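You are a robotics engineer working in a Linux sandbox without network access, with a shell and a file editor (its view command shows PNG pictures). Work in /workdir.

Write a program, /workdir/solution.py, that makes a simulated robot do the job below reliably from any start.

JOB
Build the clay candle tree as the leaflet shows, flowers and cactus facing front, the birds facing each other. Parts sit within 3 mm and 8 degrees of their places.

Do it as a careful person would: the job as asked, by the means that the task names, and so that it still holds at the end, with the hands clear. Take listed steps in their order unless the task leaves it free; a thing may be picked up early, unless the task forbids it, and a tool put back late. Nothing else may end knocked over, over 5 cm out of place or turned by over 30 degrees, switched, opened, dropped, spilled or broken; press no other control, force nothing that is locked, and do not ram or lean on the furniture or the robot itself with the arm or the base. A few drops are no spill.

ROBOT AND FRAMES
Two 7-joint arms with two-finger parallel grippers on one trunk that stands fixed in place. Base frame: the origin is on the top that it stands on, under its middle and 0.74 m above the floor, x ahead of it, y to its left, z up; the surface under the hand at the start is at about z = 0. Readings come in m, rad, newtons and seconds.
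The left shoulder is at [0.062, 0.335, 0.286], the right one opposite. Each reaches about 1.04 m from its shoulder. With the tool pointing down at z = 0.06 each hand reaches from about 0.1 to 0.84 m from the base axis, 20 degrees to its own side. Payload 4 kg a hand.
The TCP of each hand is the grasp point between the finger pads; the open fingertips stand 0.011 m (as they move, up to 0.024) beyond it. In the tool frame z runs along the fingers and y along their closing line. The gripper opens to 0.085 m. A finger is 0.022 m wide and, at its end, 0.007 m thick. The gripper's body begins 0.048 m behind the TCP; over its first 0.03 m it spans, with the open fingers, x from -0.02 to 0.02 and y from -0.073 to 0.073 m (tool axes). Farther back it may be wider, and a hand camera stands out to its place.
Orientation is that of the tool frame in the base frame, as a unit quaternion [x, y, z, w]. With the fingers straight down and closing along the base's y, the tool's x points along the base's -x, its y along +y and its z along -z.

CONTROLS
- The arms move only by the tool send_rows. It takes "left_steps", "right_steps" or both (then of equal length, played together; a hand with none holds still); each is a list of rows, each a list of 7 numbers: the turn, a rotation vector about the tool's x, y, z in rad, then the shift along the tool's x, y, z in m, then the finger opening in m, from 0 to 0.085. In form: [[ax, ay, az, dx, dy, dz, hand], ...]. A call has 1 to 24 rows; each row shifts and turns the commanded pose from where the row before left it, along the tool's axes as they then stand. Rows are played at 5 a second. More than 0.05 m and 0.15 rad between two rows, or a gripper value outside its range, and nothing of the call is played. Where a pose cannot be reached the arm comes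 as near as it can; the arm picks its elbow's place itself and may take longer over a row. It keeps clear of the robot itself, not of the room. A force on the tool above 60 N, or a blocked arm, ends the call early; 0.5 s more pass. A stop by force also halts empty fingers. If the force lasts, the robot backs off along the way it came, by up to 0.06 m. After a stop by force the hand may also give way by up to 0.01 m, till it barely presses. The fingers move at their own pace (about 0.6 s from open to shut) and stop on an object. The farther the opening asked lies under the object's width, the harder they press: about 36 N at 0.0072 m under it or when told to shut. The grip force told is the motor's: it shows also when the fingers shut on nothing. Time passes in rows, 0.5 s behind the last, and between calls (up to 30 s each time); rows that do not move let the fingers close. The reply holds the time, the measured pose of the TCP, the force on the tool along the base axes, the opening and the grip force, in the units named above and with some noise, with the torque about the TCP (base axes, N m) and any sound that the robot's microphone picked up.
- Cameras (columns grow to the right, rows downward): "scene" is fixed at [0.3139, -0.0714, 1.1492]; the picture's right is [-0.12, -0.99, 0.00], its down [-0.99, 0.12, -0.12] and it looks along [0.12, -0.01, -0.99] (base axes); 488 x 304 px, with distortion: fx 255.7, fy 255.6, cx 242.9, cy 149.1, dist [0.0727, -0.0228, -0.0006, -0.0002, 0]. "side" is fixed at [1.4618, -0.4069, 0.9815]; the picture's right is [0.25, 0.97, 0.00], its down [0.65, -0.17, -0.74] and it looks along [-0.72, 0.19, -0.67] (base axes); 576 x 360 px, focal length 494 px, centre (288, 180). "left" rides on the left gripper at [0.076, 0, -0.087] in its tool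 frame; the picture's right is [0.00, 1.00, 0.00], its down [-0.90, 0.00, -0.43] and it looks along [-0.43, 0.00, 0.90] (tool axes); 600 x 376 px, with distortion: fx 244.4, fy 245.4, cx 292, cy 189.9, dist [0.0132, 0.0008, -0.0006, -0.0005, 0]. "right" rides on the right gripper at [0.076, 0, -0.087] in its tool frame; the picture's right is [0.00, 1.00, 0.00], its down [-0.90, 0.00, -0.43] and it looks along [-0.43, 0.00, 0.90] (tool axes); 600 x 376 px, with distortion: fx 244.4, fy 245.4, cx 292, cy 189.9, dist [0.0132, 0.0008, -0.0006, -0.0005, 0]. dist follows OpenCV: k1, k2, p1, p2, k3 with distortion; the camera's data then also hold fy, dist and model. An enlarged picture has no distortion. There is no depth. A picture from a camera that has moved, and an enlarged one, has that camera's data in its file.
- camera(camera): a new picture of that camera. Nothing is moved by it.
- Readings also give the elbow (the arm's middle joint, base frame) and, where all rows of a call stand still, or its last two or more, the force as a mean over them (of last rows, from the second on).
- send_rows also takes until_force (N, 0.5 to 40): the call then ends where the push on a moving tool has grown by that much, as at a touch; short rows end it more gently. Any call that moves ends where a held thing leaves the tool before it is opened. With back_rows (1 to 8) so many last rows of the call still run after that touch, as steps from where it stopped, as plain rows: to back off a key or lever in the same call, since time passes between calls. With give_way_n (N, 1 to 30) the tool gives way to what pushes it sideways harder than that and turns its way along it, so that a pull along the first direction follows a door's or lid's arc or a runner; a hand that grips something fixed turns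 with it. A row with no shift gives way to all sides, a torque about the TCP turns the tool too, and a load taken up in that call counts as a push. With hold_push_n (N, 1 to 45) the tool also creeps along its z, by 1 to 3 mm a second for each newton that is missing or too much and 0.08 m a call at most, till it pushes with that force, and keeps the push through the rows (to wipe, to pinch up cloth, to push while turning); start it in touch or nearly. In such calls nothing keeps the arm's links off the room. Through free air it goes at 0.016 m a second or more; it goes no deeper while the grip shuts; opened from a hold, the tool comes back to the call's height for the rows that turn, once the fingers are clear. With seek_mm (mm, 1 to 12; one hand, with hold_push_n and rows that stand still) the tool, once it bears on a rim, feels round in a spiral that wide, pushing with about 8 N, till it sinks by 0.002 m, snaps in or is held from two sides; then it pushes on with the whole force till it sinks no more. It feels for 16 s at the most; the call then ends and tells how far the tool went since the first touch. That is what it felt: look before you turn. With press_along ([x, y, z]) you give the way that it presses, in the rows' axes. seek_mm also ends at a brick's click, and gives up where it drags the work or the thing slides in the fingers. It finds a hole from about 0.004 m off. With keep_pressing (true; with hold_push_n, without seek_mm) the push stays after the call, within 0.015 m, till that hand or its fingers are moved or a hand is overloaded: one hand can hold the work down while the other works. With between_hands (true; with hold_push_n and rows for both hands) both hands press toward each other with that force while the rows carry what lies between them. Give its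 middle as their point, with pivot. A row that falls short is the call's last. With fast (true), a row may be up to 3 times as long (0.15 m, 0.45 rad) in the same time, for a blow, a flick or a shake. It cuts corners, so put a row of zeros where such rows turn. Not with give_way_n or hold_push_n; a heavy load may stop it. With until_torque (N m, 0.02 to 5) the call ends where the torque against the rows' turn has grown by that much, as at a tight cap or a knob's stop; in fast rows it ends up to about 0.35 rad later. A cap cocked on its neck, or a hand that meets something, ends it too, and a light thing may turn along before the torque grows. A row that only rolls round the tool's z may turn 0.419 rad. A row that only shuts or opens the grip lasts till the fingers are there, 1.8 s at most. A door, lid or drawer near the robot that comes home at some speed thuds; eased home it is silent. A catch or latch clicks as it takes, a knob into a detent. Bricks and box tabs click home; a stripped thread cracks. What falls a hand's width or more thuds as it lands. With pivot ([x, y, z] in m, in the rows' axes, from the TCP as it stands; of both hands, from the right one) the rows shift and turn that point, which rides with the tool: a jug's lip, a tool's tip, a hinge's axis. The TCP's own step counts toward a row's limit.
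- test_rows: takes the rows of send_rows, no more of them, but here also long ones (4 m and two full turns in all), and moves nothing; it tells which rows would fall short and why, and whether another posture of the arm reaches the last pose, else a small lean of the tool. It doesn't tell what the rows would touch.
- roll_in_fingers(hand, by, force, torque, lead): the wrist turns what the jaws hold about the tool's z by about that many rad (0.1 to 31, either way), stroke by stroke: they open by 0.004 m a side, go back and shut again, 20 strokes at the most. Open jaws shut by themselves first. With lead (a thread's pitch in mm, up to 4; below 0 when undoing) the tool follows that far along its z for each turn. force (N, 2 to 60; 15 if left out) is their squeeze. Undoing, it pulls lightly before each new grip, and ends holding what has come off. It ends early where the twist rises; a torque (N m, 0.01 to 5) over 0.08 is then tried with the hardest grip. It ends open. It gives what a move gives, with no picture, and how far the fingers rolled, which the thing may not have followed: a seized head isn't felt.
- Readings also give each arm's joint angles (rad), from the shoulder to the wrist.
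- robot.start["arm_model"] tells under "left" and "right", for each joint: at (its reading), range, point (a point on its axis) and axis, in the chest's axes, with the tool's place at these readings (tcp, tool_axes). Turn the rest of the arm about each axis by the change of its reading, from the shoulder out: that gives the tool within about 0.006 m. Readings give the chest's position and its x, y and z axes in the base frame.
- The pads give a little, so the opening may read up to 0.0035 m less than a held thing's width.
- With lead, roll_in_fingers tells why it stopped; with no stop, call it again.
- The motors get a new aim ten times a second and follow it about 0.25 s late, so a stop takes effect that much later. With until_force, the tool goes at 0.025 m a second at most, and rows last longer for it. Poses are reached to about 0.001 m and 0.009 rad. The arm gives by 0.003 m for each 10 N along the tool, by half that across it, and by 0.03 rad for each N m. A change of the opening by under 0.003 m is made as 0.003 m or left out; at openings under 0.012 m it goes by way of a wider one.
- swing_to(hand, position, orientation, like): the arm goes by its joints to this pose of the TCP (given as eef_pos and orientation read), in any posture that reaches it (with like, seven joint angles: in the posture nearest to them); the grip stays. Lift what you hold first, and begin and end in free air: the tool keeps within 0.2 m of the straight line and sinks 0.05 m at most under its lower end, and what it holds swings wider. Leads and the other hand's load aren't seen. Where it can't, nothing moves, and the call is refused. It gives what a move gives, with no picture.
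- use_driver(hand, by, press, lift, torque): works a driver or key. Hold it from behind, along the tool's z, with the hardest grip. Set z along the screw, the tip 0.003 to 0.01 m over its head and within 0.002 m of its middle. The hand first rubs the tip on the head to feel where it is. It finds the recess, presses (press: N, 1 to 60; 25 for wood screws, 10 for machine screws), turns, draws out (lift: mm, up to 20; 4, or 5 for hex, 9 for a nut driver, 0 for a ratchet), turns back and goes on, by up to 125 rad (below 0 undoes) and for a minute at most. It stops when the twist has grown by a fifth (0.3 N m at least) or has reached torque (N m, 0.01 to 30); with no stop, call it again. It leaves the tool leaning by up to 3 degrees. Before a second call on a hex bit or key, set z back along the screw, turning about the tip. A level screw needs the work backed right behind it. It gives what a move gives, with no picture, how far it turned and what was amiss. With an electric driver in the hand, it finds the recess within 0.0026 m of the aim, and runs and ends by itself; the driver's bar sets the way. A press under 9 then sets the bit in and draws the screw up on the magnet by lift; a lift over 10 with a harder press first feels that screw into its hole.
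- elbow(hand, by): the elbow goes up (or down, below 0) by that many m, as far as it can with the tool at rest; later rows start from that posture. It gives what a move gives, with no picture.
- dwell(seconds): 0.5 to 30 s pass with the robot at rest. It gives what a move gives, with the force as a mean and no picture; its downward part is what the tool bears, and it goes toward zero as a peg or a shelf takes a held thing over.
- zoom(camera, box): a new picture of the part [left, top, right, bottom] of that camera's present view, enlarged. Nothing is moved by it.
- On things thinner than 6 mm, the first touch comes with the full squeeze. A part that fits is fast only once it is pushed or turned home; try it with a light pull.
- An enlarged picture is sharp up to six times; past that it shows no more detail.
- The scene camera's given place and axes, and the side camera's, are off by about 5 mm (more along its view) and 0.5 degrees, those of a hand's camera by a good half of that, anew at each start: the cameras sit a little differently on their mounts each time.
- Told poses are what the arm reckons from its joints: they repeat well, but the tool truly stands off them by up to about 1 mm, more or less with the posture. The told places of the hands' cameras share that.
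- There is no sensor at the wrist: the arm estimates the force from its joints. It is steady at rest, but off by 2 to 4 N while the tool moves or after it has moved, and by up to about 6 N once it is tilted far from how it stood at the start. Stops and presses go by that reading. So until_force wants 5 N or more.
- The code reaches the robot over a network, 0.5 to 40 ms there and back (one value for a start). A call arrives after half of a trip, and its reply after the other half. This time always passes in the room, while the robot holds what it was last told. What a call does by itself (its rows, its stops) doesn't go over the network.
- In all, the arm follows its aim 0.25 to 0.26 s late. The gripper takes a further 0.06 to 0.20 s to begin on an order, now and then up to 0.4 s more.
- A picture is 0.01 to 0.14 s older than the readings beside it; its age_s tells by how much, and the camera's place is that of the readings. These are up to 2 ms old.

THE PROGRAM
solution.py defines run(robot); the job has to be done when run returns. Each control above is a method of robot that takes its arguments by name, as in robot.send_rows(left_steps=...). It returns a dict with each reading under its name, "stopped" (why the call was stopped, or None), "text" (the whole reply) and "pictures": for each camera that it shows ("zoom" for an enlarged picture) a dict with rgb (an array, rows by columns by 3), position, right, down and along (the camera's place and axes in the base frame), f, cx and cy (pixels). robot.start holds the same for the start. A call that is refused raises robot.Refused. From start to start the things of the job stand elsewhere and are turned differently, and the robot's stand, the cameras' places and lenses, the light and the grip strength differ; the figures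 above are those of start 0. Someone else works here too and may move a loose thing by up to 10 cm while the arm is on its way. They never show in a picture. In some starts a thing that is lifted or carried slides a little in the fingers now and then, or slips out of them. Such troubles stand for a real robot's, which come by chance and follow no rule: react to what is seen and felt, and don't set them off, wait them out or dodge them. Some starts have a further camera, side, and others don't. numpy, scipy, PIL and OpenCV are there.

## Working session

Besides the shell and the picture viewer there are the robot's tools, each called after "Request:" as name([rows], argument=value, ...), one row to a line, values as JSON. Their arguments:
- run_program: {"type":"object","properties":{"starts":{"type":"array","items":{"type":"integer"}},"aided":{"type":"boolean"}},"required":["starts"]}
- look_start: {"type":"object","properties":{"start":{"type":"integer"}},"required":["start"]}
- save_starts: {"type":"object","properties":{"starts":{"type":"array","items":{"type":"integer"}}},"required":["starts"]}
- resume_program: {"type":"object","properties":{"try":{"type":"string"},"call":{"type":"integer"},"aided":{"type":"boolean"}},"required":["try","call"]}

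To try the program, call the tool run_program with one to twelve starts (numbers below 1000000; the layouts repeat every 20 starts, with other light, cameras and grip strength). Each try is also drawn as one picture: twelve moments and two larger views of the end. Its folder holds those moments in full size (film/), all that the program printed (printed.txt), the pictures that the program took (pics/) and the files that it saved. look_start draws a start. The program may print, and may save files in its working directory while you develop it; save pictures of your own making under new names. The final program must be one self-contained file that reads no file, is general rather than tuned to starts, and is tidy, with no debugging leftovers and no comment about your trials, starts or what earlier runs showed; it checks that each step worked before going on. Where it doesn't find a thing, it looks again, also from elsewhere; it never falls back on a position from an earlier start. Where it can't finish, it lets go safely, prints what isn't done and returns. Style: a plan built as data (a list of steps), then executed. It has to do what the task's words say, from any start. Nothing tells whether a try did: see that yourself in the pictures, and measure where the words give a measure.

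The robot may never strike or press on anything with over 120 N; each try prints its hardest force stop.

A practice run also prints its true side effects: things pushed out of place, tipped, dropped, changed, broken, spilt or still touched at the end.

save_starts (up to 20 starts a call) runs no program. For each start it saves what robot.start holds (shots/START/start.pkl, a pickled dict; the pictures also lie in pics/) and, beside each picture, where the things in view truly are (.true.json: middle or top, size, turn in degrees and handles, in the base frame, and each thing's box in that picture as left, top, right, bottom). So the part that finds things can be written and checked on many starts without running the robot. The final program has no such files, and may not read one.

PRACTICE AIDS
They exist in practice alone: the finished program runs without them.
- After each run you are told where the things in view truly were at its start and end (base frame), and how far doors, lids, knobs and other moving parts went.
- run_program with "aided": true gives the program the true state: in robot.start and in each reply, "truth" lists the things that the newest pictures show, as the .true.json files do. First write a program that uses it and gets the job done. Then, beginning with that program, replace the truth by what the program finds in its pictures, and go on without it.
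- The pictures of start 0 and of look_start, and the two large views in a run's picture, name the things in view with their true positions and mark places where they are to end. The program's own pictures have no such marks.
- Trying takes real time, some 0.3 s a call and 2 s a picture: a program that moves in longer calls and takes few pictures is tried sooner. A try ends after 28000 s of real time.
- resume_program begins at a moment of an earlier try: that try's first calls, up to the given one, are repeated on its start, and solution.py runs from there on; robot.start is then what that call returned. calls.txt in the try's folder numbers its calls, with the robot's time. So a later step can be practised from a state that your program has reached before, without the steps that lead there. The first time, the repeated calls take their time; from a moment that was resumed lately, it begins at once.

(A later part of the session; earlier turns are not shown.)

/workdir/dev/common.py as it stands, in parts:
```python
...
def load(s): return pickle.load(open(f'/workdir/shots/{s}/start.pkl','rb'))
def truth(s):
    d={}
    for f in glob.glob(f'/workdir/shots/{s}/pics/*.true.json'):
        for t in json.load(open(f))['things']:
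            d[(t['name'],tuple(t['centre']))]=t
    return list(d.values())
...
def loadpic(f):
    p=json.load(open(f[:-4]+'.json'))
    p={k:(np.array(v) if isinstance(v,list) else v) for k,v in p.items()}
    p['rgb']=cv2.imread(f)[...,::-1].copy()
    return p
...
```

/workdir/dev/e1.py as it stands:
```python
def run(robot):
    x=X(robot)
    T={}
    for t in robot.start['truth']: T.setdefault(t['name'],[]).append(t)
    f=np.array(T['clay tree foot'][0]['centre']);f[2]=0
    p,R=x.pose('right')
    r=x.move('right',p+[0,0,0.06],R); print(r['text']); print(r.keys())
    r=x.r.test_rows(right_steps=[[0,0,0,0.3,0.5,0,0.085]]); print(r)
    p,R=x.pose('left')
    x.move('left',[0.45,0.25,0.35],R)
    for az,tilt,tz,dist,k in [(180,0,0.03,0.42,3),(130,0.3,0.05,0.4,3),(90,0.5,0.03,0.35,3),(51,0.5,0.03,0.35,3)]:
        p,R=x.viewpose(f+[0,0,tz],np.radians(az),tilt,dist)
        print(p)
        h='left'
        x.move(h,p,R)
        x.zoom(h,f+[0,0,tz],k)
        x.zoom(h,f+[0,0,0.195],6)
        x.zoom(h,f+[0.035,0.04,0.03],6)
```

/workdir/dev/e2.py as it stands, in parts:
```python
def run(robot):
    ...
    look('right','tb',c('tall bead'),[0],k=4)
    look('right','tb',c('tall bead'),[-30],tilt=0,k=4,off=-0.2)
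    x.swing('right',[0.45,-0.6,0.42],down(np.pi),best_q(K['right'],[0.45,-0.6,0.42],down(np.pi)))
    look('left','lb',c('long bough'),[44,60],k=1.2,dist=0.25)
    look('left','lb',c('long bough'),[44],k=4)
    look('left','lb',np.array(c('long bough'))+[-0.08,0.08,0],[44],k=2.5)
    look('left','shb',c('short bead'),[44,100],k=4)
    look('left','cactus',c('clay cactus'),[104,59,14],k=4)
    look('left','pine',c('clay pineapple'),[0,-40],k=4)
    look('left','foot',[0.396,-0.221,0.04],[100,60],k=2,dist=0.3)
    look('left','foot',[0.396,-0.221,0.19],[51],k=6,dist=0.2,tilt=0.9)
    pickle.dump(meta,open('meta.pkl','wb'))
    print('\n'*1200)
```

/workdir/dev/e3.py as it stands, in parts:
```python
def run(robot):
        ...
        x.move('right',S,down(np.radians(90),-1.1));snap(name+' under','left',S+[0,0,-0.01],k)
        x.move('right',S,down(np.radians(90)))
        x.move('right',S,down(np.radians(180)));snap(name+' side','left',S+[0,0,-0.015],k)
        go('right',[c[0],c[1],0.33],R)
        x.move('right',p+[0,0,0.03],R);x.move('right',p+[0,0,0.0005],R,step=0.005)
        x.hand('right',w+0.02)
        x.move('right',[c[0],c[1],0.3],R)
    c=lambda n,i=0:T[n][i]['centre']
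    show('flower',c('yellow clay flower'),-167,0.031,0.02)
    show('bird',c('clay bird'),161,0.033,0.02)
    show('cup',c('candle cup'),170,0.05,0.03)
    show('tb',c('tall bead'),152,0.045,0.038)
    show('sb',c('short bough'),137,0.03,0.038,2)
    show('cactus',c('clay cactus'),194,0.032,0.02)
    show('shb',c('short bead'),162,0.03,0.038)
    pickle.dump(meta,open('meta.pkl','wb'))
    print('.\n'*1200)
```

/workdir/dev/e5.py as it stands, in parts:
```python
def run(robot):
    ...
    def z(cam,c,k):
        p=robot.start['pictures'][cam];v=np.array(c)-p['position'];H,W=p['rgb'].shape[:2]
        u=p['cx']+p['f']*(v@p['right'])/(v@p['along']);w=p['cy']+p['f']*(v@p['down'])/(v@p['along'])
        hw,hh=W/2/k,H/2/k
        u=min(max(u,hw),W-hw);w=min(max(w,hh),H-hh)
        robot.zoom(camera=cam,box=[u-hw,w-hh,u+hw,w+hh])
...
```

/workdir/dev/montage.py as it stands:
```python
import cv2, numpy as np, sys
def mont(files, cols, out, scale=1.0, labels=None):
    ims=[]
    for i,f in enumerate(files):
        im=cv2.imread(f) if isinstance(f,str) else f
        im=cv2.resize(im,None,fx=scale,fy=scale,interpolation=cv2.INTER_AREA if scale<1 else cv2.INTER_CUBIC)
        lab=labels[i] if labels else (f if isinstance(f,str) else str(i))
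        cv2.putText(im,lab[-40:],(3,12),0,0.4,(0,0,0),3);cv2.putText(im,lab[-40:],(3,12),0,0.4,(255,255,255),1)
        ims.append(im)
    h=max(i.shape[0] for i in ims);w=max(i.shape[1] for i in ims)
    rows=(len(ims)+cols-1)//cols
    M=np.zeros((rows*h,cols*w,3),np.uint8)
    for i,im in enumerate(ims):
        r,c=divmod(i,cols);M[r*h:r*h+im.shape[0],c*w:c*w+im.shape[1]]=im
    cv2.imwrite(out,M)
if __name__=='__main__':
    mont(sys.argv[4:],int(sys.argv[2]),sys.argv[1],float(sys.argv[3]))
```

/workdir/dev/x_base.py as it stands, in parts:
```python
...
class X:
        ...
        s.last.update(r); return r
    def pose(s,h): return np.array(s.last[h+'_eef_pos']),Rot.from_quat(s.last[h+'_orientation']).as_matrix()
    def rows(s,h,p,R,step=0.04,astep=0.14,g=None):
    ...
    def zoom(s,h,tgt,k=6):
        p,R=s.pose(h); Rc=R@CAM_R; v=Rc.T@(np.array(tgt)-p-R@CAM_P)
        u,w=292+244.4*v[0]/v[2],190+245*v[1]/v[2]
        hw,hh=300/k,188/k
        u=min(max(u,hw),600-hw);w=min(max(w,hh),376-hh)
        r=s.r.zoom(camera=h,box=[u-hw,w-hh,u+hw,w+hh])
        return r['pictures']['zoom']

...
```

View /workdir/dev/m1.png

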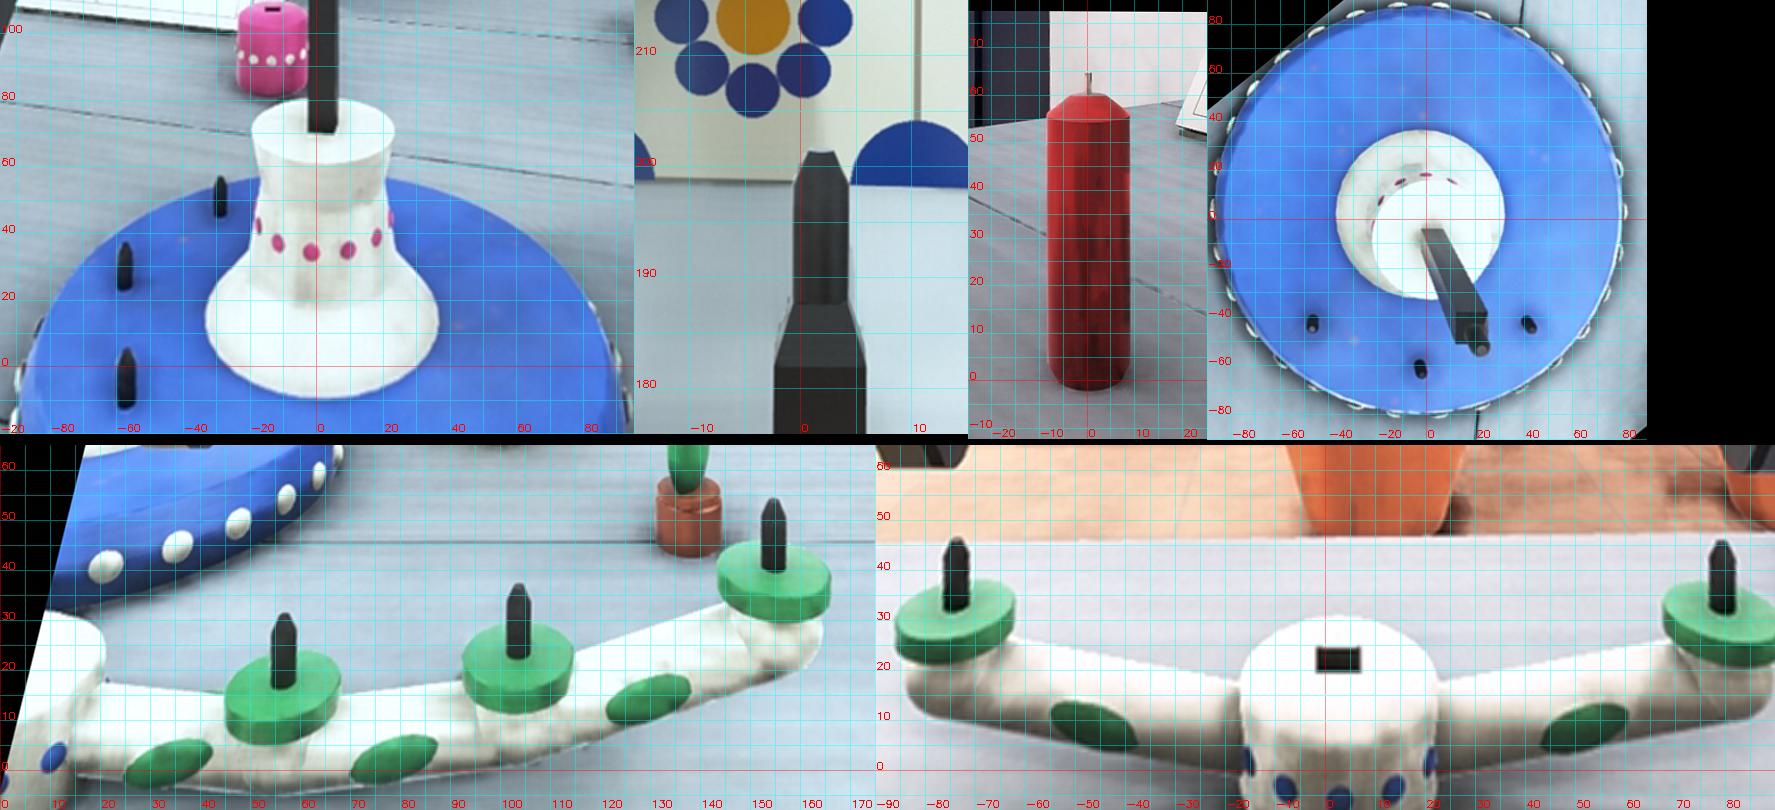

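```bash
mkdir -p /workdir/src; cd /workdir; cat > src/00_head.py <<'E'
"""Builds the clay candle tree of the leaflet with two arms, guided by the hand cameras.

The parts are modelled as unions of simple solids. They are found by colour, measured by
fitting their outlines to enlarged pictures, and moved along paths that are checked against
everything known to stand on the table. Lengths are in metres, unless they say mm.
"""
import functools
import itertools
from collections import namedtuple

import cv2
import numpy as np
from scipy.spatial import cKDTree
from scipy.spatial.transform import Rotation

MM = 1e-3
DEG = np.pi / 180
UP = np.array([0.0, 0.0, 1.0])


# ---------------------------------------------------------------- poses (4 x 4 matrices)

def pose(position=(0, 0, 0), turn=(0, 0, 0)):
    """A pose from a position and a rotation vector or matrix."""
    result = np.eye(4)
    turn = np.asarray(turn, float)
    result[:3, :3] = turn if turn.ndim == 2 else cv2.Rodrigues(turn)[0]
    result[:3, 3] = position
    return result


def yawed(angle):
    return pose(turn=(0, 0, angle))


def inverse(frame):
    return pose(-frame[:3, :3].T @ frame[:3, 3], frame[:3, :3].T)


def apply(frame, points):
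    return np.asarray(points) @ frame[:3, :3].T + frame[:3, 3]


def shifted(frame, shift):
    return pose(shift) @ frame


def raised(frame, height):
    return shifted(frame, UP * height)


def turn_vector(matrix):
    return Rotation.from_matrix(matrix[..., :3, :3]).as_rotvec()


def gap_between(one, other):
    """Distance and angle between two poses."""
    change = inverse(one) @ other
    return np.linalg.norm(change[:3, 3]), np.linalg.norm(turn_vector(change))


def blend(one, other, share):
    turn = turn_vector(inverse(one) @ other) * share
    return shifted(one @ pose(turn=turn), (other[:3, 3] - one[:3, 3]) * share)


def yaw_of(frame):
    return np.arctan2(frame[1, 0], frame[0, 0])


def lean_of(frame):
    return np.arccos(np.clip(frame[2, 2], -1, 1))


def unit(vectors):
    return vectors / (np.linalg.norm(vectors, axis=-1, keepdims=True) + 1e-12)


def frame_about(axis):
    """A rotation matrix whose third column is the given direction."""
    axis = unit(np.asarray(axis, float))
    side = unit(np.cross([0, 1, 0] if abs(axis[1]) < 0.9 else [1, 0, 0], axis))
    return np.stack([side, np.cross(axis, side), axis], 1)


def wrap(angle, period=2 * np.pi):
    return (angle + period / 2) % period - period / 2


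def grid(*axes):
    return np.stack(np.meshgrid(*axes, indexing="ij"), -1).reshape(-1, len(axes))

E
cat > src/10_solids.py <<'E'

# ---------------------------------------------------------------- solids (given in mm)

BLUE, GREEN, YELLOW, ORANGE, RED, PINK, WHITE, BLACK, SHADE, UNKNOWN = range(10)
Solid = namedtuple("Solid", "form colour centre axes taper")
CUBE = grid([-1, 1], [-1, 1], [-1, 1])


def ball(colour, centre, radii, slope=0):
    """An ellipsoid whose x axis rises by slope degrees."""
    axes = pose(turn=(0, -slope * DEG, 0))[:3, :3] * radii
    return [Solid("ball", colour, np.array(centre) * MM, axes * MM, 0)]


def box(colour, centre, halves, slope=0):
    return [ball(colour, centre, halves, slope)[0]._replace(form="box")]


def cone(colour, start, end, radius, end_radius):
    half = np.subtract(end, start) / 2
    mean = (radius + end_radius) / 2
    axes = frame_about(half) * (mean, mean, np.linalg.norm(half))
    return [Solid("cone", colour, (start + half) * MM, axes * MM, end_radius / mean - 1)]


def lathe(colour, profile, at=(0, 0, 0)):
    """A turned shape from (height, radius) pairs."""
    return [solid for (z0, r0), (z1, r1) in zip(profile, profile[1:]) if z1 > z0
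            for solid in cone(colour, at + UP * z0, at + UP * z1, r0, r1)]


def turned(solids, frame):
    return [s._replace(centre=apply(frame, s.centre), axes=frame[:3, :3] @ s.axes) for s in solids]


def both_ways(solids):
    """The solids together with their copy turned half round."""
    return solids + turned(solids, yawed(np.pi))


def first_hit(solid, origin, x, y, z):
    """Where rays (x, y, z) from origin, all in the solid's unit frame, enter it; else inf."""
    ox, oy, oz = origin
    if solid.form == "box":
        planes = [((-1 - o) / d, (1 - o) / d) for o, d in zip(origin, (x, y, z))]
        near = np.max([np.minimum(*pair) for pair in planes], 0)
        return np.where(near < np.min([np.maximum(*pair) for pair in planes], 0), near, np.inf)
    if solid.form == "ball":
        a, b = x * x + y * y + z * z, ox * x + oy * y + oz * z
        entry = (-b - np.sqrt(b * b - a * (origin @ origin - 1))) / a
        return np.where(entry > 0, entry, np.inf)
    radius, growth = 1 + solid.taper * oz, solid.taper * z
    a, b = x * x + y * y - growth * growth, ox * x + oy * y - radius * growth
    wall = (-b - np.sqrt(b * b - a * (ox * ox + oy * oy - radius * radius))) / a
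    wall = np.where(np.abs(oz + wall * z) <= 1, wall, np.inf)
    cap = (np.sign(oz) - oz) / z
    on_cap = np.hypot(ox + cap * x, oy + cap * y) <= 1 + solid.taper * np.sign(oz)
    return np.minimum(wall, np.where(on_cap, cap, np.inf))


def surface_points(solids, spacing):
    """Points all over the solids' surfaces, about spacing apart."""
    clouds = []
    for solid in solids:
        reach = np.linalg.norm(solid.axes, axis=0) * (1 + abs(solid.taper))
        points = grid(*[np.linspace(-1, 1, int(3 * r / spacing) + 2) for r in reach])
        points = points[np.abs(points).max(1) > 0.999]
        if solid.form == "ball":
            points = unit(points)
        elif solid.form == "cone":
            flat = points[:, :2]
            size = np.abs(flat).max(1) * (1 + solid.taper * points[:, 2])
            points[:, :2] = unit(flat) * size[:, None]
        clouds.append(points @ solid.axes.T + solid.centre)
    cloud = np.concatenate(clouds)
    return cloud[np.unique(np.round(cloud / spacing), axis=0, return_index=True)[1]]

E
cat > dev/shapes_t.py <<'E'

# ---------------------------------------------------------------- the kit

def pin(at):
    return lathe(BLACK, [(0, 2.5), (~9, 2.5), (~12, ~1.2)], at)


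def collar(colour):
    return lathe(colour, [(0, ~9.5), (0.5, ~10), (~12.5, ~10), (13, ~9.6), (~16.5, ~9.6)])


def hub(colour, height):
    body = lathe(colour, [(0, ~17), (~2, ~19), (height - ~2.5, ~19), (height, ~17)])
    return body + box(SHADE, (0, 0, height / 2), (~4.4, ~4.4, height / 2 + 0.02))


def flower(colour):
    petal = ball(colour, (~11.8, 0, 0), (~6.2, ~4, ~4.7))
    head = ball(WHITE, (0, 0, 0), np.multiply((1, 0, 1), ~6.5) + (0, ~5.8, 0))
    for angle in np.arange(22.5, 360, 45):
        head += turned(petal, pose(turn=(0, angle * DEG, 0)))
    return collar(GREEN) + turned(head, pose(UP * ~32 * MM))


def bough(seats, leaves, root):
    """Seats are (distance, height of the seat, height of the branch under it)."""
    half, joint = [], (12, 0, root)
    for x, top, middle in seats:
        half += cone(WHITE, joint, (x, 0, middle), 7.5, 7.5) + ball(WHITE, (x, 0, middle), 7.5)
        half += cone(WHITE, (x, 0, middle), (x, 0, top - 2), 7, 7) + pin((x, 0, top))
        half += lathe(GREEN, [(-~4.5, ~10), (-0.6, ~10), (0, ~9.4)], (x, 0, top))
        joint = (x, 0, middle)
    for (x, z, slope), side in itertools.product(leaves, (-1, 1)):
        half += ball(GREEN, (x, side * ~7, z), (~8, ~1.5, ~3.3), slope)
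    return hub(WHITE, HUB_HEIGHT) + both_ways(half)


HUB_HEIGHT = ~26
DISC_TOP, TRUNK_TOP, ROD_TOP = ~18, ~76, ~205
FOOT_PINS = [(0, -~63, DISC_TOP)] + [(side * ~45, -~45, DISC_TOP) for side in (-1, 1)]
LONG_SEATS = [(~55, ~22, 9), (~102, ~28, 14), (~153, ~45, 30)]
SHORT_SEATS = [(~75, ~37, 20)]
CUP_TOP, CUP_FLOOR = ~36, 22
SHAPES = {
    "foot": (
        lathe(BLUE, [(0, ~80), (2, ~82), (~14, ~82), (DISC_TOP, ~79)])
        + lathe(WHITE, [(DISC_TOP, ~33), (~34, ~21), (~60, ~17), (TRUNK_TOP, ~19)])
        + box(BLACK, (0, 0, 131), (~4, ~4, ~55.5))
        + lathe(BLACK, [(186, 4.2), (191, 2.5), (193, 2.5)]) + pin((0, 0, ROD_TOP - 12))
        + [solid for at in FOOT_PINS for solid in pin(at)]),
    "long bough": bough(LONG_SEATS, [(~33, ~10, 0), (~78, ~11, 6), (~128, ~22, 18)], 10),
    "short bough": bough(SHORT_SEATS, [(~46, ~15, 10)], 10),
    "tall bead": hub(PINK, 42),
    "short bead": hub(GREEN, 22),
    "pink flower": flower(PINK),
    "yellow flower": flower(YELLOW),
    "cactus": (
        collar(ORANGE) + ball(GREEN, (0, 0, ~29), (~12, ~5, ~15))
        + both_ways(ball(GREEN, (~11.5, 0, ~46), (~10.5, ~4, ~7.5), ~60)
                    + ball(PINK, (~16.5, 0, ~55), ~3.2))),
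    "pineapple": (
        collar(GREEN) + ball(ORANGE, (0, 0, ~28), np.multiply((1, 1, 0), ~12) + UP * ~14.5)
        + lathe(GREEN, [(40, ~3.7), (~49.5, ~8.2), (~54, ~1.5)])),
    "bird": (
        collar(ORANGE) + ball(BLUE, (~1, 0, ~24.5), (~18, ~8.5, ~9), ~12)
        + ball(BLUE, (~14, 0, ~37.5), ~7.3)
        + cone(YELLOW, (20, 0, ~37.5), (~27.5, 0, ~37.5), ~2.7, 0.2)
        + ball(PINK, (-~21.5, 0, ~34.5), (~11.5, ~6, ~3), -~43)
        + [ball(WHITE, (-~2, side * ~7.5, ~25), (~11, ~2, ~5.5), -~10)[0] for side in (-1, 1)]),
    "cup": (
        lathe(YELLOW, [(0, ~9.5), (0.5, ~10), (~12.5, ~10), (~18, ~21), (~21.5, ~21)])
        + lathe(YELLOW, [(21, ~13.8), (CUP_TOP, ~13.8)])
        + lathe(SHADE, [(CUP_TOP - 1, 9.5), (CUP_TOP + 0.02, ~9.5)])),
    "candle": lathe(RED, [(0, ~6.5), (~3, ~8.7), (~56, ~8.7), (~60, ~4)])
    + lathe(WHITE, [(60, 0.6), (65, 0.6)]),
}

E
cat > src/30_view.py <<'E'

# ---------------------------------------------------------------- pictures

class View:
    """A pinhole picture; frame holds the camera's right, down and along axes and its place."""

    def __init__(self, frame, focal, centre, size, rgb=None, grey=None):
        self.frame, self.focal, self.centre = frame, focal, np.array(centre, float)
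        self.size, self.rgb, self.grey = np.array(size), rgb, grey
        self.eye = frame[:3, 3]

    @classmethod
    def of(cls, picture, frame=None, grey=None):
        rgb, focal = np.ascontiguousarray(picture["rgb"]), picture["f"]
        centre = picture["cx"], picture["cy"]
        if picture.get("dist") is not None:
            lens = np.array([[focal, 0, centre[0]], [0, picture.get("fy", focal), centre[1]], UP])
            ideal = np.array([[focal, 0, centre[0]], [0, focal, centre[1]], UP])
            rgb = cv2.undistort(rgb, lens, np.array(picture["dist"], float), None, ideal)
        frame = told_frame(picture) if frame is None else frame
        return cls(frame, focal, centre, rgb.shape[1::-1], rgb.astype(np.float32), grey)

    def local(self, points):
        return (points - self.eye) @ self.frame[:3, :3]

    def project(self, points):
        local = self.local(points)
        return local[..., :2] / np.maximum(local[..., 2:], 1e-3) * self.focal + self.centre

    def rays(self, pixels):
        """Directions through pixels, scaled to unit depth."""
        flat = (pixels - self.centre) / self.focal
        return flat @ self.frame[:3, :2].T + self.frame[:3, 2]

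    def on_level(self, pixels, height):
        rays = self.rays(pixels)
        return self.eye + rays * (height - self.eye[2]) / np.minimum(rays[..., 2:], -1e-3)

    def shows(self, pixels, margin=0):
        return ((pixels > margin) & (pixels < self.size - margin)).all(-1)

    def sample(self, pixels):
        """Colours at a two-dimensional array of pixels."""
        return cv2.remap(self.rgb, (pixels - 0.5).astype(np.float32), None, cv2.INTER_LINEAR,
                         borderMode=cv2.BORDER_REPLICATE)

    def window(self, points, pixels):
        """A slightly rolled virtual view of about so many pixels around the points in sight."""
        seen = self.project(points)
        low, high = np.maximum(seen.min(0) - 3, 0), np.minimum(seen.max(0) + 3, self.size)
        if (high - low < 4).any():
            return None
        roll = yawed(0.2)
        corners = (grid(*zip(low, high)) - self.centre) @ roll[:2, :2]
        scale = min(1.5, np.sqrt(pixels / np.prod(np.ptp(corners, axis=0))))
        size = np.ceil(np.ptp(corners, axis=0) * scale).astype(int)
        return View(self.frame @ roll, self.focal * scale, -corners.min(0) * scale, size)


def told_frame(picture):
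    axes = np.stack([picture["right"], picture["down"], picture["along"]], 1)
    return pose(picture["position"], Rotation.from_matrix(axes).as_matrix())


def corners_of(solids):
    return np.concatenate([s.centre + CUBE * (1 + abs(s.taper), 1 + abs(s.taper), 1) @ s.axes.T
                           for s in solids])


def render(view, solids):
    """The depth and the number of the nearest solid (or -1) at each pixel."""
    width, height = view.size
    depth, which = np.full((height, width), np.inf), np.full((height, width), -1)
    xs, ys = ((np.arange(n) + 0.5 - c) / view.focal for n, c in zip(view.size, view.centre))
    corners = view.project(corners_of(solids)).reshape(-1, 8, 2)
    lows = np.clip(corners.min(1), 0, view.size).astype(int)
    highs = np.clip(corners.max(1) + 1, 0, view.size).astype(int)
    for number in np.flatnonzero((highs > lows).all(1)):
        solid, (left, top), (right, bottom) = solids[number], lows[number], highs[number]
        shrink = np.linalg.inv(solid.axes)
        rays = [a * xs[left:right] + (b * ys[top:bottom, None] + c)
                for a, b, c in shrink @ view.frame[:3, :3]]
        with np.errstate(invalid="ignore", divide="ignore"):
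            hit = first_hit(solid, shrink @ (view.eye - solid.centre), *rays)
        patch = np.s_[top:bottom, left:right]
        nearer = (hit > 0) & (hit < depth[patch])
        depth[patch][nearer], which[patch][nearer] = hit[nearer], number
    return depth, which


Outline = namedtuple("Outline", "points normals inner outer solid length")


def outline(view, solids, others=(), pixels=50000):
    """The visible colour edges of the solids, with the colours on their two sides."""
    window = view.window(corners_of(solids), pixels)
    if window is None:
        return None
    every = list(solids) + list(others)
    depth, which = render(window, every)
    colours = np.array([solid.colour for solid in every] + [UNKNOWN])[which]
    own = (which >= 0) & (which < len(solids))
    regions = np.where(own, colours, np.where(colours == UNKNOWN, UNKNOWN, colours + 16))
    padded = np.pad(regions, 1, mode="edge"), np.pad(depth, 1, mode="edge")
    found = []
    for dx, dy in ((1, 0), (-1, 0), (0, 1), (0, -1)):
        region, beyond = (np.roll(a, (-dy, -dx), (0, 1))[1:-1, 1:-1] for a in padded)
        rows, columns = np.nonzero(own & (region % 16 != colours) & (depth < beyond))
        found.append(np.stack([columns + 0.5 + dx / 2, rows + 0.5 + dy / 2, columns, rows,
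                               region[rows, columns] % 16], 1))
    found = np.concatenate(found)
    columns, rows, outer = found[:, 2:].astype(int).T
    inner, normals = colours[rows, columns], np.zeros((len(found), 2))
    for colour in np.unique(inner):
        soft = cv2.GaussianBlur((regions == colour).astype(np.float32), (0, 0), 1.3)
        mine = inner == colour
        normals[mine] = -np.stack([g[rows[mine], columns[mine]] for g in np.gradient(soft)[::-1]], 1)
    points = window.eye + window.rays(found[:, :2]) * depth[rows, columns, None]
    keep = (np.linalg.norm(normals, axis=1) > 0.12) & view.shows(view.project(points), 4)
    keep &= ~((inner == WHITE) & (outer == UNKNOWN))
    if keep.sum() < 8:
        return None
    length = keep.sum() * view.focal / window.focal
    keep = np.flatnonzero(keep)[::keep.sum() // 700 + 1]
    normals = unit(normals[keep]) @ window.frame[:3, :2].T @ view.frame[:3, :2]
    return Outline(points[keep], normals, inner[keep], outer[keep], which[rows, columns][keep], length)


HUES = {BLUE: (222, 22), GREEN: (138, 36), YELLOW: (46, 13), ORANGE: (17, 11), RED: (0, 10),
        PINK: (328, 18)}


def ramp(values, low, high):
    return np.clip((values - low) / (high - low), 0, 1)


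def colour_shares(rgb, grey):
    """How much each pixel looks like each colour; grey is how the table top comes out."""
    hue, strength, value = np.moveaxis(cv2.cvtColor((rgb / grey).astype(np.float32),
                                                    cv2.COLOR_RGB2HSV), -1, 0)
    vivid = ramp(strength, 0.22, 0.42) * ramp(value * strength, 0.05, 0.12)
    shares = np.zeros(hue.shape + (UNKNOWN + 1,), np.float32)
    for colour, (middle, width) in HUES.items():
        shares[..., colour] = vivid * ramp(np.abs(wrap(hue - middle, 360)), width + 5, width - 3)
    shares[..., BLACK] = (1 - vivid) * ramp(value, 0.7, 0.4)
    shares[..., WHITE] = (1 - vivid) * ramp(value, 0.4, 0.7)
    shares[..., SHADE] = np.clip(1 - value / 1.5, 0, 1)
    return shares


def find_edges(view, edges, pixels, reach):
    """How far along its normal each expected edge lies in the picture, and how plain it is."""
    steps = np.arange(-2 * reach - 8, 2 * reach + 9) / 2
    rgb = view.sample(pixels[:, None] + steps[:, None] * edges.normals[:, None])
    shares, rows = colour_shares(rgb, view.grey), np.arange(len(pixels))
    inside = shares[rows, :, edges.inner] - shares[rows, :, edges.outer]
    brightness = np.log(rgb.sum(2) + 30)
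    inside = np.where((edges.inner == SHADE)[:, None], -2 * brightness, inside)
    inside = np.where((edges.outer == SHADE)[:, None], 2 * brightness, inside)
    fall = np.float32([[1] * 5 + [0] + [-1] * 5]) / 5
    contrast = np.minimum(cv2.filter2D(inside.astype(np.float32), -1, fall), 1)
    nearness = (np.abs(steps) <= reach) * (1 - 0.35 * (steps / reach) ** 2)
    best = (contrast * nearness).argmax(1)
    change = np.linalg.norm(np.roll(rgb, 1, 1) - np.roll(rgb, -1, 1), axis=2)
    around = np.clip(best[:, None] + np.arange(-4, 5), 1, len(steps) - 2)
    change = change[rows[:, None], around]
    peak = np.maximum(change - 0.6 * change.max(1, keepdims=True), 0) + 1e-6
    return (peak * steps[around]).sum(1) / peak.sum(1), ramp(contrast[rows, best], 0.15, 0.55)

E
cat > dev/bundle.py <<'E'
import sys,re,glob,pickle,json; sys.path.insert(0,'/workdir/dev')
from common import loadpic,load,truth
from montage import mont
G={}
for f in ('00_head','10_solids','30_view'): exec(open(f'/workdir/src/{f}.py').read(),G)
globals().update({k:v for k,v in G.items() if not k.startswith('__')})
SRC=open('/workdir/dev/shapes_t.py').read()
PAT=re.compile(r'~(\d+\.?\d*)')
P0=np.array([float(m) for m in PAT.findall(SRC)]);cnt=iter(range(999))
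CODE=compile(PAT.sub(lambda m:f'_P[{next(cnt)}]',SRC),'s','exec')
def build(P):
    g=dict(G);g['_P']=P;exec(CODE,g);return g['SHAPES']
def write(P,f,mark):
    it=iter(P);open(f,'w').write(PAT.sub(lambda m:mark+('%.1f'%next(it)).rstrip('0').rstrip('.'),SRC))
NM={'clay tree foot':'foot','clay cactus':'cactus','clay pineapple':'pineapple','yellow clay flower':'yellow flower','pink clay flower':'pink flower','clay bird':'bird','candle cup':'cup'}
def fingers(g):
    dy=37-(85.4-g)/2;tip=11+np.sqrt(57.49**2-dy**2)-44
    return both_ways(box(UNKNOWN,(0,g/2+3.8,tip-18.75),(11.5,4.3,19.2))+box(UNKNOWN,(0,g/2+10,tip-25),(8.5,5,19))+box(UNKNOWN,(0,g/2+18,tip-48),(15,17,11)))+box(UNKNOWN,(0,0,-70),(20,70,24))
CAM=None
def pics():
    out=[]
    for run in sys.argv[2:]:
        for f in sorted(glob.glob(f'/workdir/runs/{run}*/pics/*zoom.png')):
            out.append((f,loadpic(f)))
    return out
if __name__=='__main__':
    d=load(9)
    mounts={h:inverse(pose(d[h+'_eef_pos'],Rotation.from_quat(d[h+'_orientation']).as_matrix()))@told_frame(d['pictures'][h]) for h in('left','right')}
    objs=[[NM.get(t['name'],t['name']),pose([*t['centre'][:2],0])@yawed(t['yaw']*DEG)] for t in truth(9)]
    objs+=[['candle',pose([0.585,-0.545,0])]]
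    V=[]
    for f,p in pics():
        n=f.split('/')[-1][:3];run=f.split('/')[-3][:3]
        if run=='003': h=0
        elif run=='006': h=1
        else: h=int(len([v for v in V if v['run']=='004'])<9)
        rgb=p['rgb'].reshape(-1,3).astype(float)
        V.append(dict(p=p,h=h,run=run,f=run+'_'+n,T=told_frame(p),grey=np.array([[160,172,182.],[150,152,160.]][h]),d=np.zeros(6)))
    HE=[np.zeros(6),np.zeros(6)];P=P0.copy()
    try: HE,objs,ds=pickle.load(open('/workdir/dev/b.pkl','rb'));[v.update(d=ds.get(v['f'],np.zeros(6))) for v in V]
    except FileNotFoundError: pass
    D=lambda x:pose(x[:3],x[3:])
    for it,(reach,shape) in enumerate(eval(sys.argv[1])):
        S=build(P);dS=[]
        if shape:
            for i in range(len(P)):
                Q=P.copy();Q[i]+=0.01;dS.append(build(Q))
        no,nv=len(objs),len(V);N=12+3*no+6*nv+len(P)
        H=np.zeros((N,N));b=np.zeros(N);ims=[];allr=[]
        for vi,v in enumerate(V):
            view=View.of(v['p'],v['T']@D(HE[v['h']])@D(v['d']),v['grey'])
            placed=[turned(S[k],T) for k,T in objs];fing=turned(fingers(85.3),v['T']@inverse(mounts[['left','right'][v['h']]]))
            im=np.ascontiguousarray(v['p']['rgb'][...,::-1]).copy();im=cv2.resize(im,None,fx=1.5,fy=1.5,interpolation=cv2.INTER_CUBIC)
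            for oi,(k,T) in enumerate(objs):
                c=view.local(T[:3,3])
                if c[2]<0.05 or view.focal/c[2]<1400: continue
                e=outline(view,placed[oi],[s for j in range(no) if j!=oi for s in placed[j]]+fing,120000)
                if e is None: continue
                uv=view.project(e.points);rr=max(2,int(reach*view.focal/c[2]/1000))
                off,w=find_edges(view,e,uv,rr)
                w=w/(1+(off/(rr/3+.3))**2)*min(e.length,1500)/len(off)/10
                L=view.local(e.points)
                g=np.c_[e.normals*view.focal/L[:,2:],-(e.normals*L[:,:2]).sum(1)*view.focal/L[:,2]**2]
                gw=g@view.frame[:3,:3].T
                J=np.zeros((len(uv),N));Jc=np.c_[-g,-np.cross(L,g)]
                J[:,6*v['h']:6*v['h']+6]=Jc;J[:,12+3*no+6*vi:][:,:6]=Jc
                J[:,12+3*oi:][:,:3]=np.c_[gw[:,:2],np.cross(e.points-T[:3,3],gw)[:,2]]
                if shape:
                    X=apply(inverse(T),e.points);gl=gw@T[:3,:3]
                    for si in np.unique(e.solid):
                        m=e.solid==si;s=S[k][si];u=(X[m]-s.centre)@np.linalg.inv(s.axes).T
                        for i in range(len(P)):
                            s2=dS[i][k][si]
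                            if s2.taper==s.taper and (s2.centre==s.centre).all() and (s2.axes==s.axes).all(): continue
                            u2=u.copy();u2[:,:2]*=((1+s2.taper*u[:,2])/(1+s.taper*u[:,2]+1e-9))[:,None]
                            J[m,N-len(P)+i]=((u2@s2.axes.T+s2.centre-X[m])*gl[m]).sum(1)/0.01
                H+=(J*w[:,None]).T@J;b+=J.T@(w*off);allr.append(np.abs(off[w>0])*c[2]/view.focal*1000)
                for q,o,n,ww in zip(uv,off,e.normals,w):
                    im[int(q[1]*1.5),int(q[0]*1.5)]=(0,0,0) if ww==0 else (255,255,0)
            ims.append(im[::-1,::-1].copy())
        sig=np.r_[np.tile([.004]*3+[.006]*3,2),np.tile([.001,.001,.02],no),np.tile([.0004]*3+[.0012]*3,nv),np.maximum(P0*0.03,0.6)]
        x0=np.r_[HE[0],HE[1],np.zeros(3*no),np.concatenate([v['d'] for v in V]),P-P0]
        sig[12+3*(no-1):][:2]=0.01
        H+=np.diag(sig**-2.);b-=x0/sig**2
        x=np.linalg.solve(H,b)
        HE=[HE[0]+x[:6],HE[1]+x[6:12]]
        for oi,o in enumerate(objs): dx=x[12+3*oi:][:3];o[1]=shifted(o[1]@yawed(dx[2]),[dx[0],dx[1],0])
        for vi,v in enumerate(V): v['d']=v['d']+x[12+3*no+6*vi:][:6]
        P=P+x[N-len(P):]
        print(it,'median mm',np.median(np.concatenate(allr)).round(3),np.round(HE[0]*1000,1),np.round(HE[1]*1000,1),flush=True)
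    print('view noise',np.round(np.std([v['d'] for v in V],0)*1000,2))
    pickle.dump((HE,objs,{v['f']:v['d'] for v in V}),open('/workdir/dev/b.pkl','wb'))
    write(P,'/workdir/dev/shapes_fit.py','~')
    for v,im in zip(V,ims): cv2.imwrite(f"/workdir/dev/ov_{v['f']}.png",im)
E
cd dev; rm -f b.pkl; time python3 bundle.py "[(5,0),(4,0),(3,0),(3,1),(2,1),(2,1),(1.5,1),(1,1),(1,1)]" 003 004 006; sed -n '/^def pin/,$p' shapes_fit.py | grep '~' | tr -d '~'
```

```text
0 median mm 2.344 [ 2.5  1.3  3.3 -0.3 -3.5 -0.8] [-0.7  4.4 -0.7 12.7 -4.9  2.3]
1 median mm 0.858 [ 2.4  2.1  5.4  0.1 -3.1 -2.1] [-1.7  5.8  1.5 15.2 -4.2 -0.9]
2 median mm 0.582 [ 2.4  2.4  6.4  0.1 -3.3 -2.3] [-1.7  5.4  2.4 12.8 -4.9 -1.6]
3 median mm 0.494 [ 2.   1.8  3.8 -4.6 -1.9 -5.6] [-2.8  3.8  6.   4.7 -0.4  1.7]
4 median mm 0.193 [ 1.8  2.   3.3 -4.8 -1.5 -5.9] [-2.6  3.3  5.9  2.4 -0.4  2.5]
5 median mm 0.144 [ 1.8  2.1  3.1 -4.7 -1.4 -6. ] [-2.6  3.2  5.7  2.2  0.1  2.9]
6 median mm 0.13 [ 1.7  2.3  2.9 -4.5 -1.3 -6. ] [-2.5  3.4  5.5  2.8 -0.2  3.1]
7 median mm 0.122 [ 1.6  2.4  2.8 -4.2 -1.4 -5.9] [-2.4  3.5  5.4  3.4 -0.1  3.2]
8 median mm 0.119 [ 1.6  2.5  2.7 -4.  -1.4 -5.8] [-2.3  3.5  5.4  3.5 -0.2  3.2]
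view noise [0.15 0.2  0.16 0.51 0.37 0.42]
    return lathe(BLACK, [(0, 2.5), (9.3, 2.5), (12.7, 1.2)], at)
    return lathe(colour, [(0, 9.1), (0.5, 9.8), (12.4, 9.8), (13, 9.9), (17, 9.2)])
    body = lathe(colour, [(0, 15), (3.3, 18.8), (height - 3.3, 18.8), (height, 15)])
    return body + box(SHADE, (0, 0, height / 2), (4.3, 4.3, height / 2 + 0.02))
    petal = ball(colour, (11.6, 0, 0), (6.2, 3.8, 4.6))
    head = ball(WHITE, (0, 0, 0), np.multiply((1, 0, 1), 6.7) + (0, 6.1, 0))
    return collar(GREEN) + turned(head, pose(UP * 32.1 * MM))
        half += lathe(GREEN, [(-5.1, 10.7), (-0.6, 10.9), (0, 10.2)], (x, 0, top))
        half += ball(GREEN, (x, side * 7.1, z), (8.7, 1, 4.2), slope)
HUB_HEIGHT = 25.9
DISC_TOP, TRUNK_TOP, ROD_TOP = 22.9, 76.1, 203.8
FOOT_PINS = [(0, -61.2, DISC_TOP)] + [(side * 43.1, -43.3, DISC_TOP) for side in (-1, 1)]
LONG_SEATS = [(56, 21.1, 9), (102.1, 27.1, 14), (152.1, 44.2, 30)]
SHORT_SEATS = [(74, 36, 20)]
CUP_TOP, CUP_FLOOR = 36, 22
        lathe(BLUE, [(0, 78.6), (2, 82.3), (12.2, 84.2), (DISC_TOP, 80)])
        + lathe(WHITE, [(DISC_TOP, 34), (36.7, 22.8), (60.5, 17.8), (TRUNK_TOP, 21)])
        + box(BLACK, (0, 0, 131), (4, 4, 56.1))
    "long bough": bough(LONG_SEATS, [(34.4, 9.9, 0), (78.1, 11, 6), (127.1, 22.6, 18)], 10),
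    "short bough": bough(SHORT_SEATS, [(46, 17.1, 10)], 10),
        collar(ORANGE) + ball(GREEN, (0, 0, 30), (11.7, 4.8, 15.7))
        + both_ways(ball(GREEN, (10.9, 0, 48), (10.4, 3.8, 7.3), 59.9)
                    + ball(PINK, (16.7, 0, 58.4), 3.1))),
        collar(GREEN) + ball(ORANGE, (0, 0, 29.2), np.multiply((1, 1, 0), 12.3) + UP * 14.1)
        + lathe(GREEN, [(40, 3.2), (49.9, 7.8), (53.8, 2)])),
        collar(ORANGE) + ball(BLUE, (0.1, 0, 25.1), (17.7, 9.2, 9.5), 11.9)
        + ball(BLUE, (13, 0, 37.8), 7.2)
        + cone(YELLOW, (20, 0, 38), (26.4, 0, 37.8), 2.5, 0.2)
        + ball(PINK, (-20, 0, 32.3), (11.4, 6.9, 2.9), -42)
        + [ball(WHITE, (-2, side * 8.3, 26), (10.5, 2.3, 5.4), -9.8)[0] for side in (-1, 1)]),
        lathe(YELLOW, [(0, 9.2), (0.5, 10), (13.6, 9.7), (19.9, 20.8), (22.9, 21)])
        + lathe(YELLOW, [(21, 13.3), (CUP_TOP, 14.5)])
        + lathe(SHADE, [(CUP_TOP - 1, 9.5), (CUP_TOP + 0.02, 10.7)])),
    "candle": lathe(RED, [(0, 7.1), (2.9, 8.7), (55.9, 8.9), (59.7, 4.2)])
real	0m25.128s
user	0m43.523s
sys	0m0.314s
```

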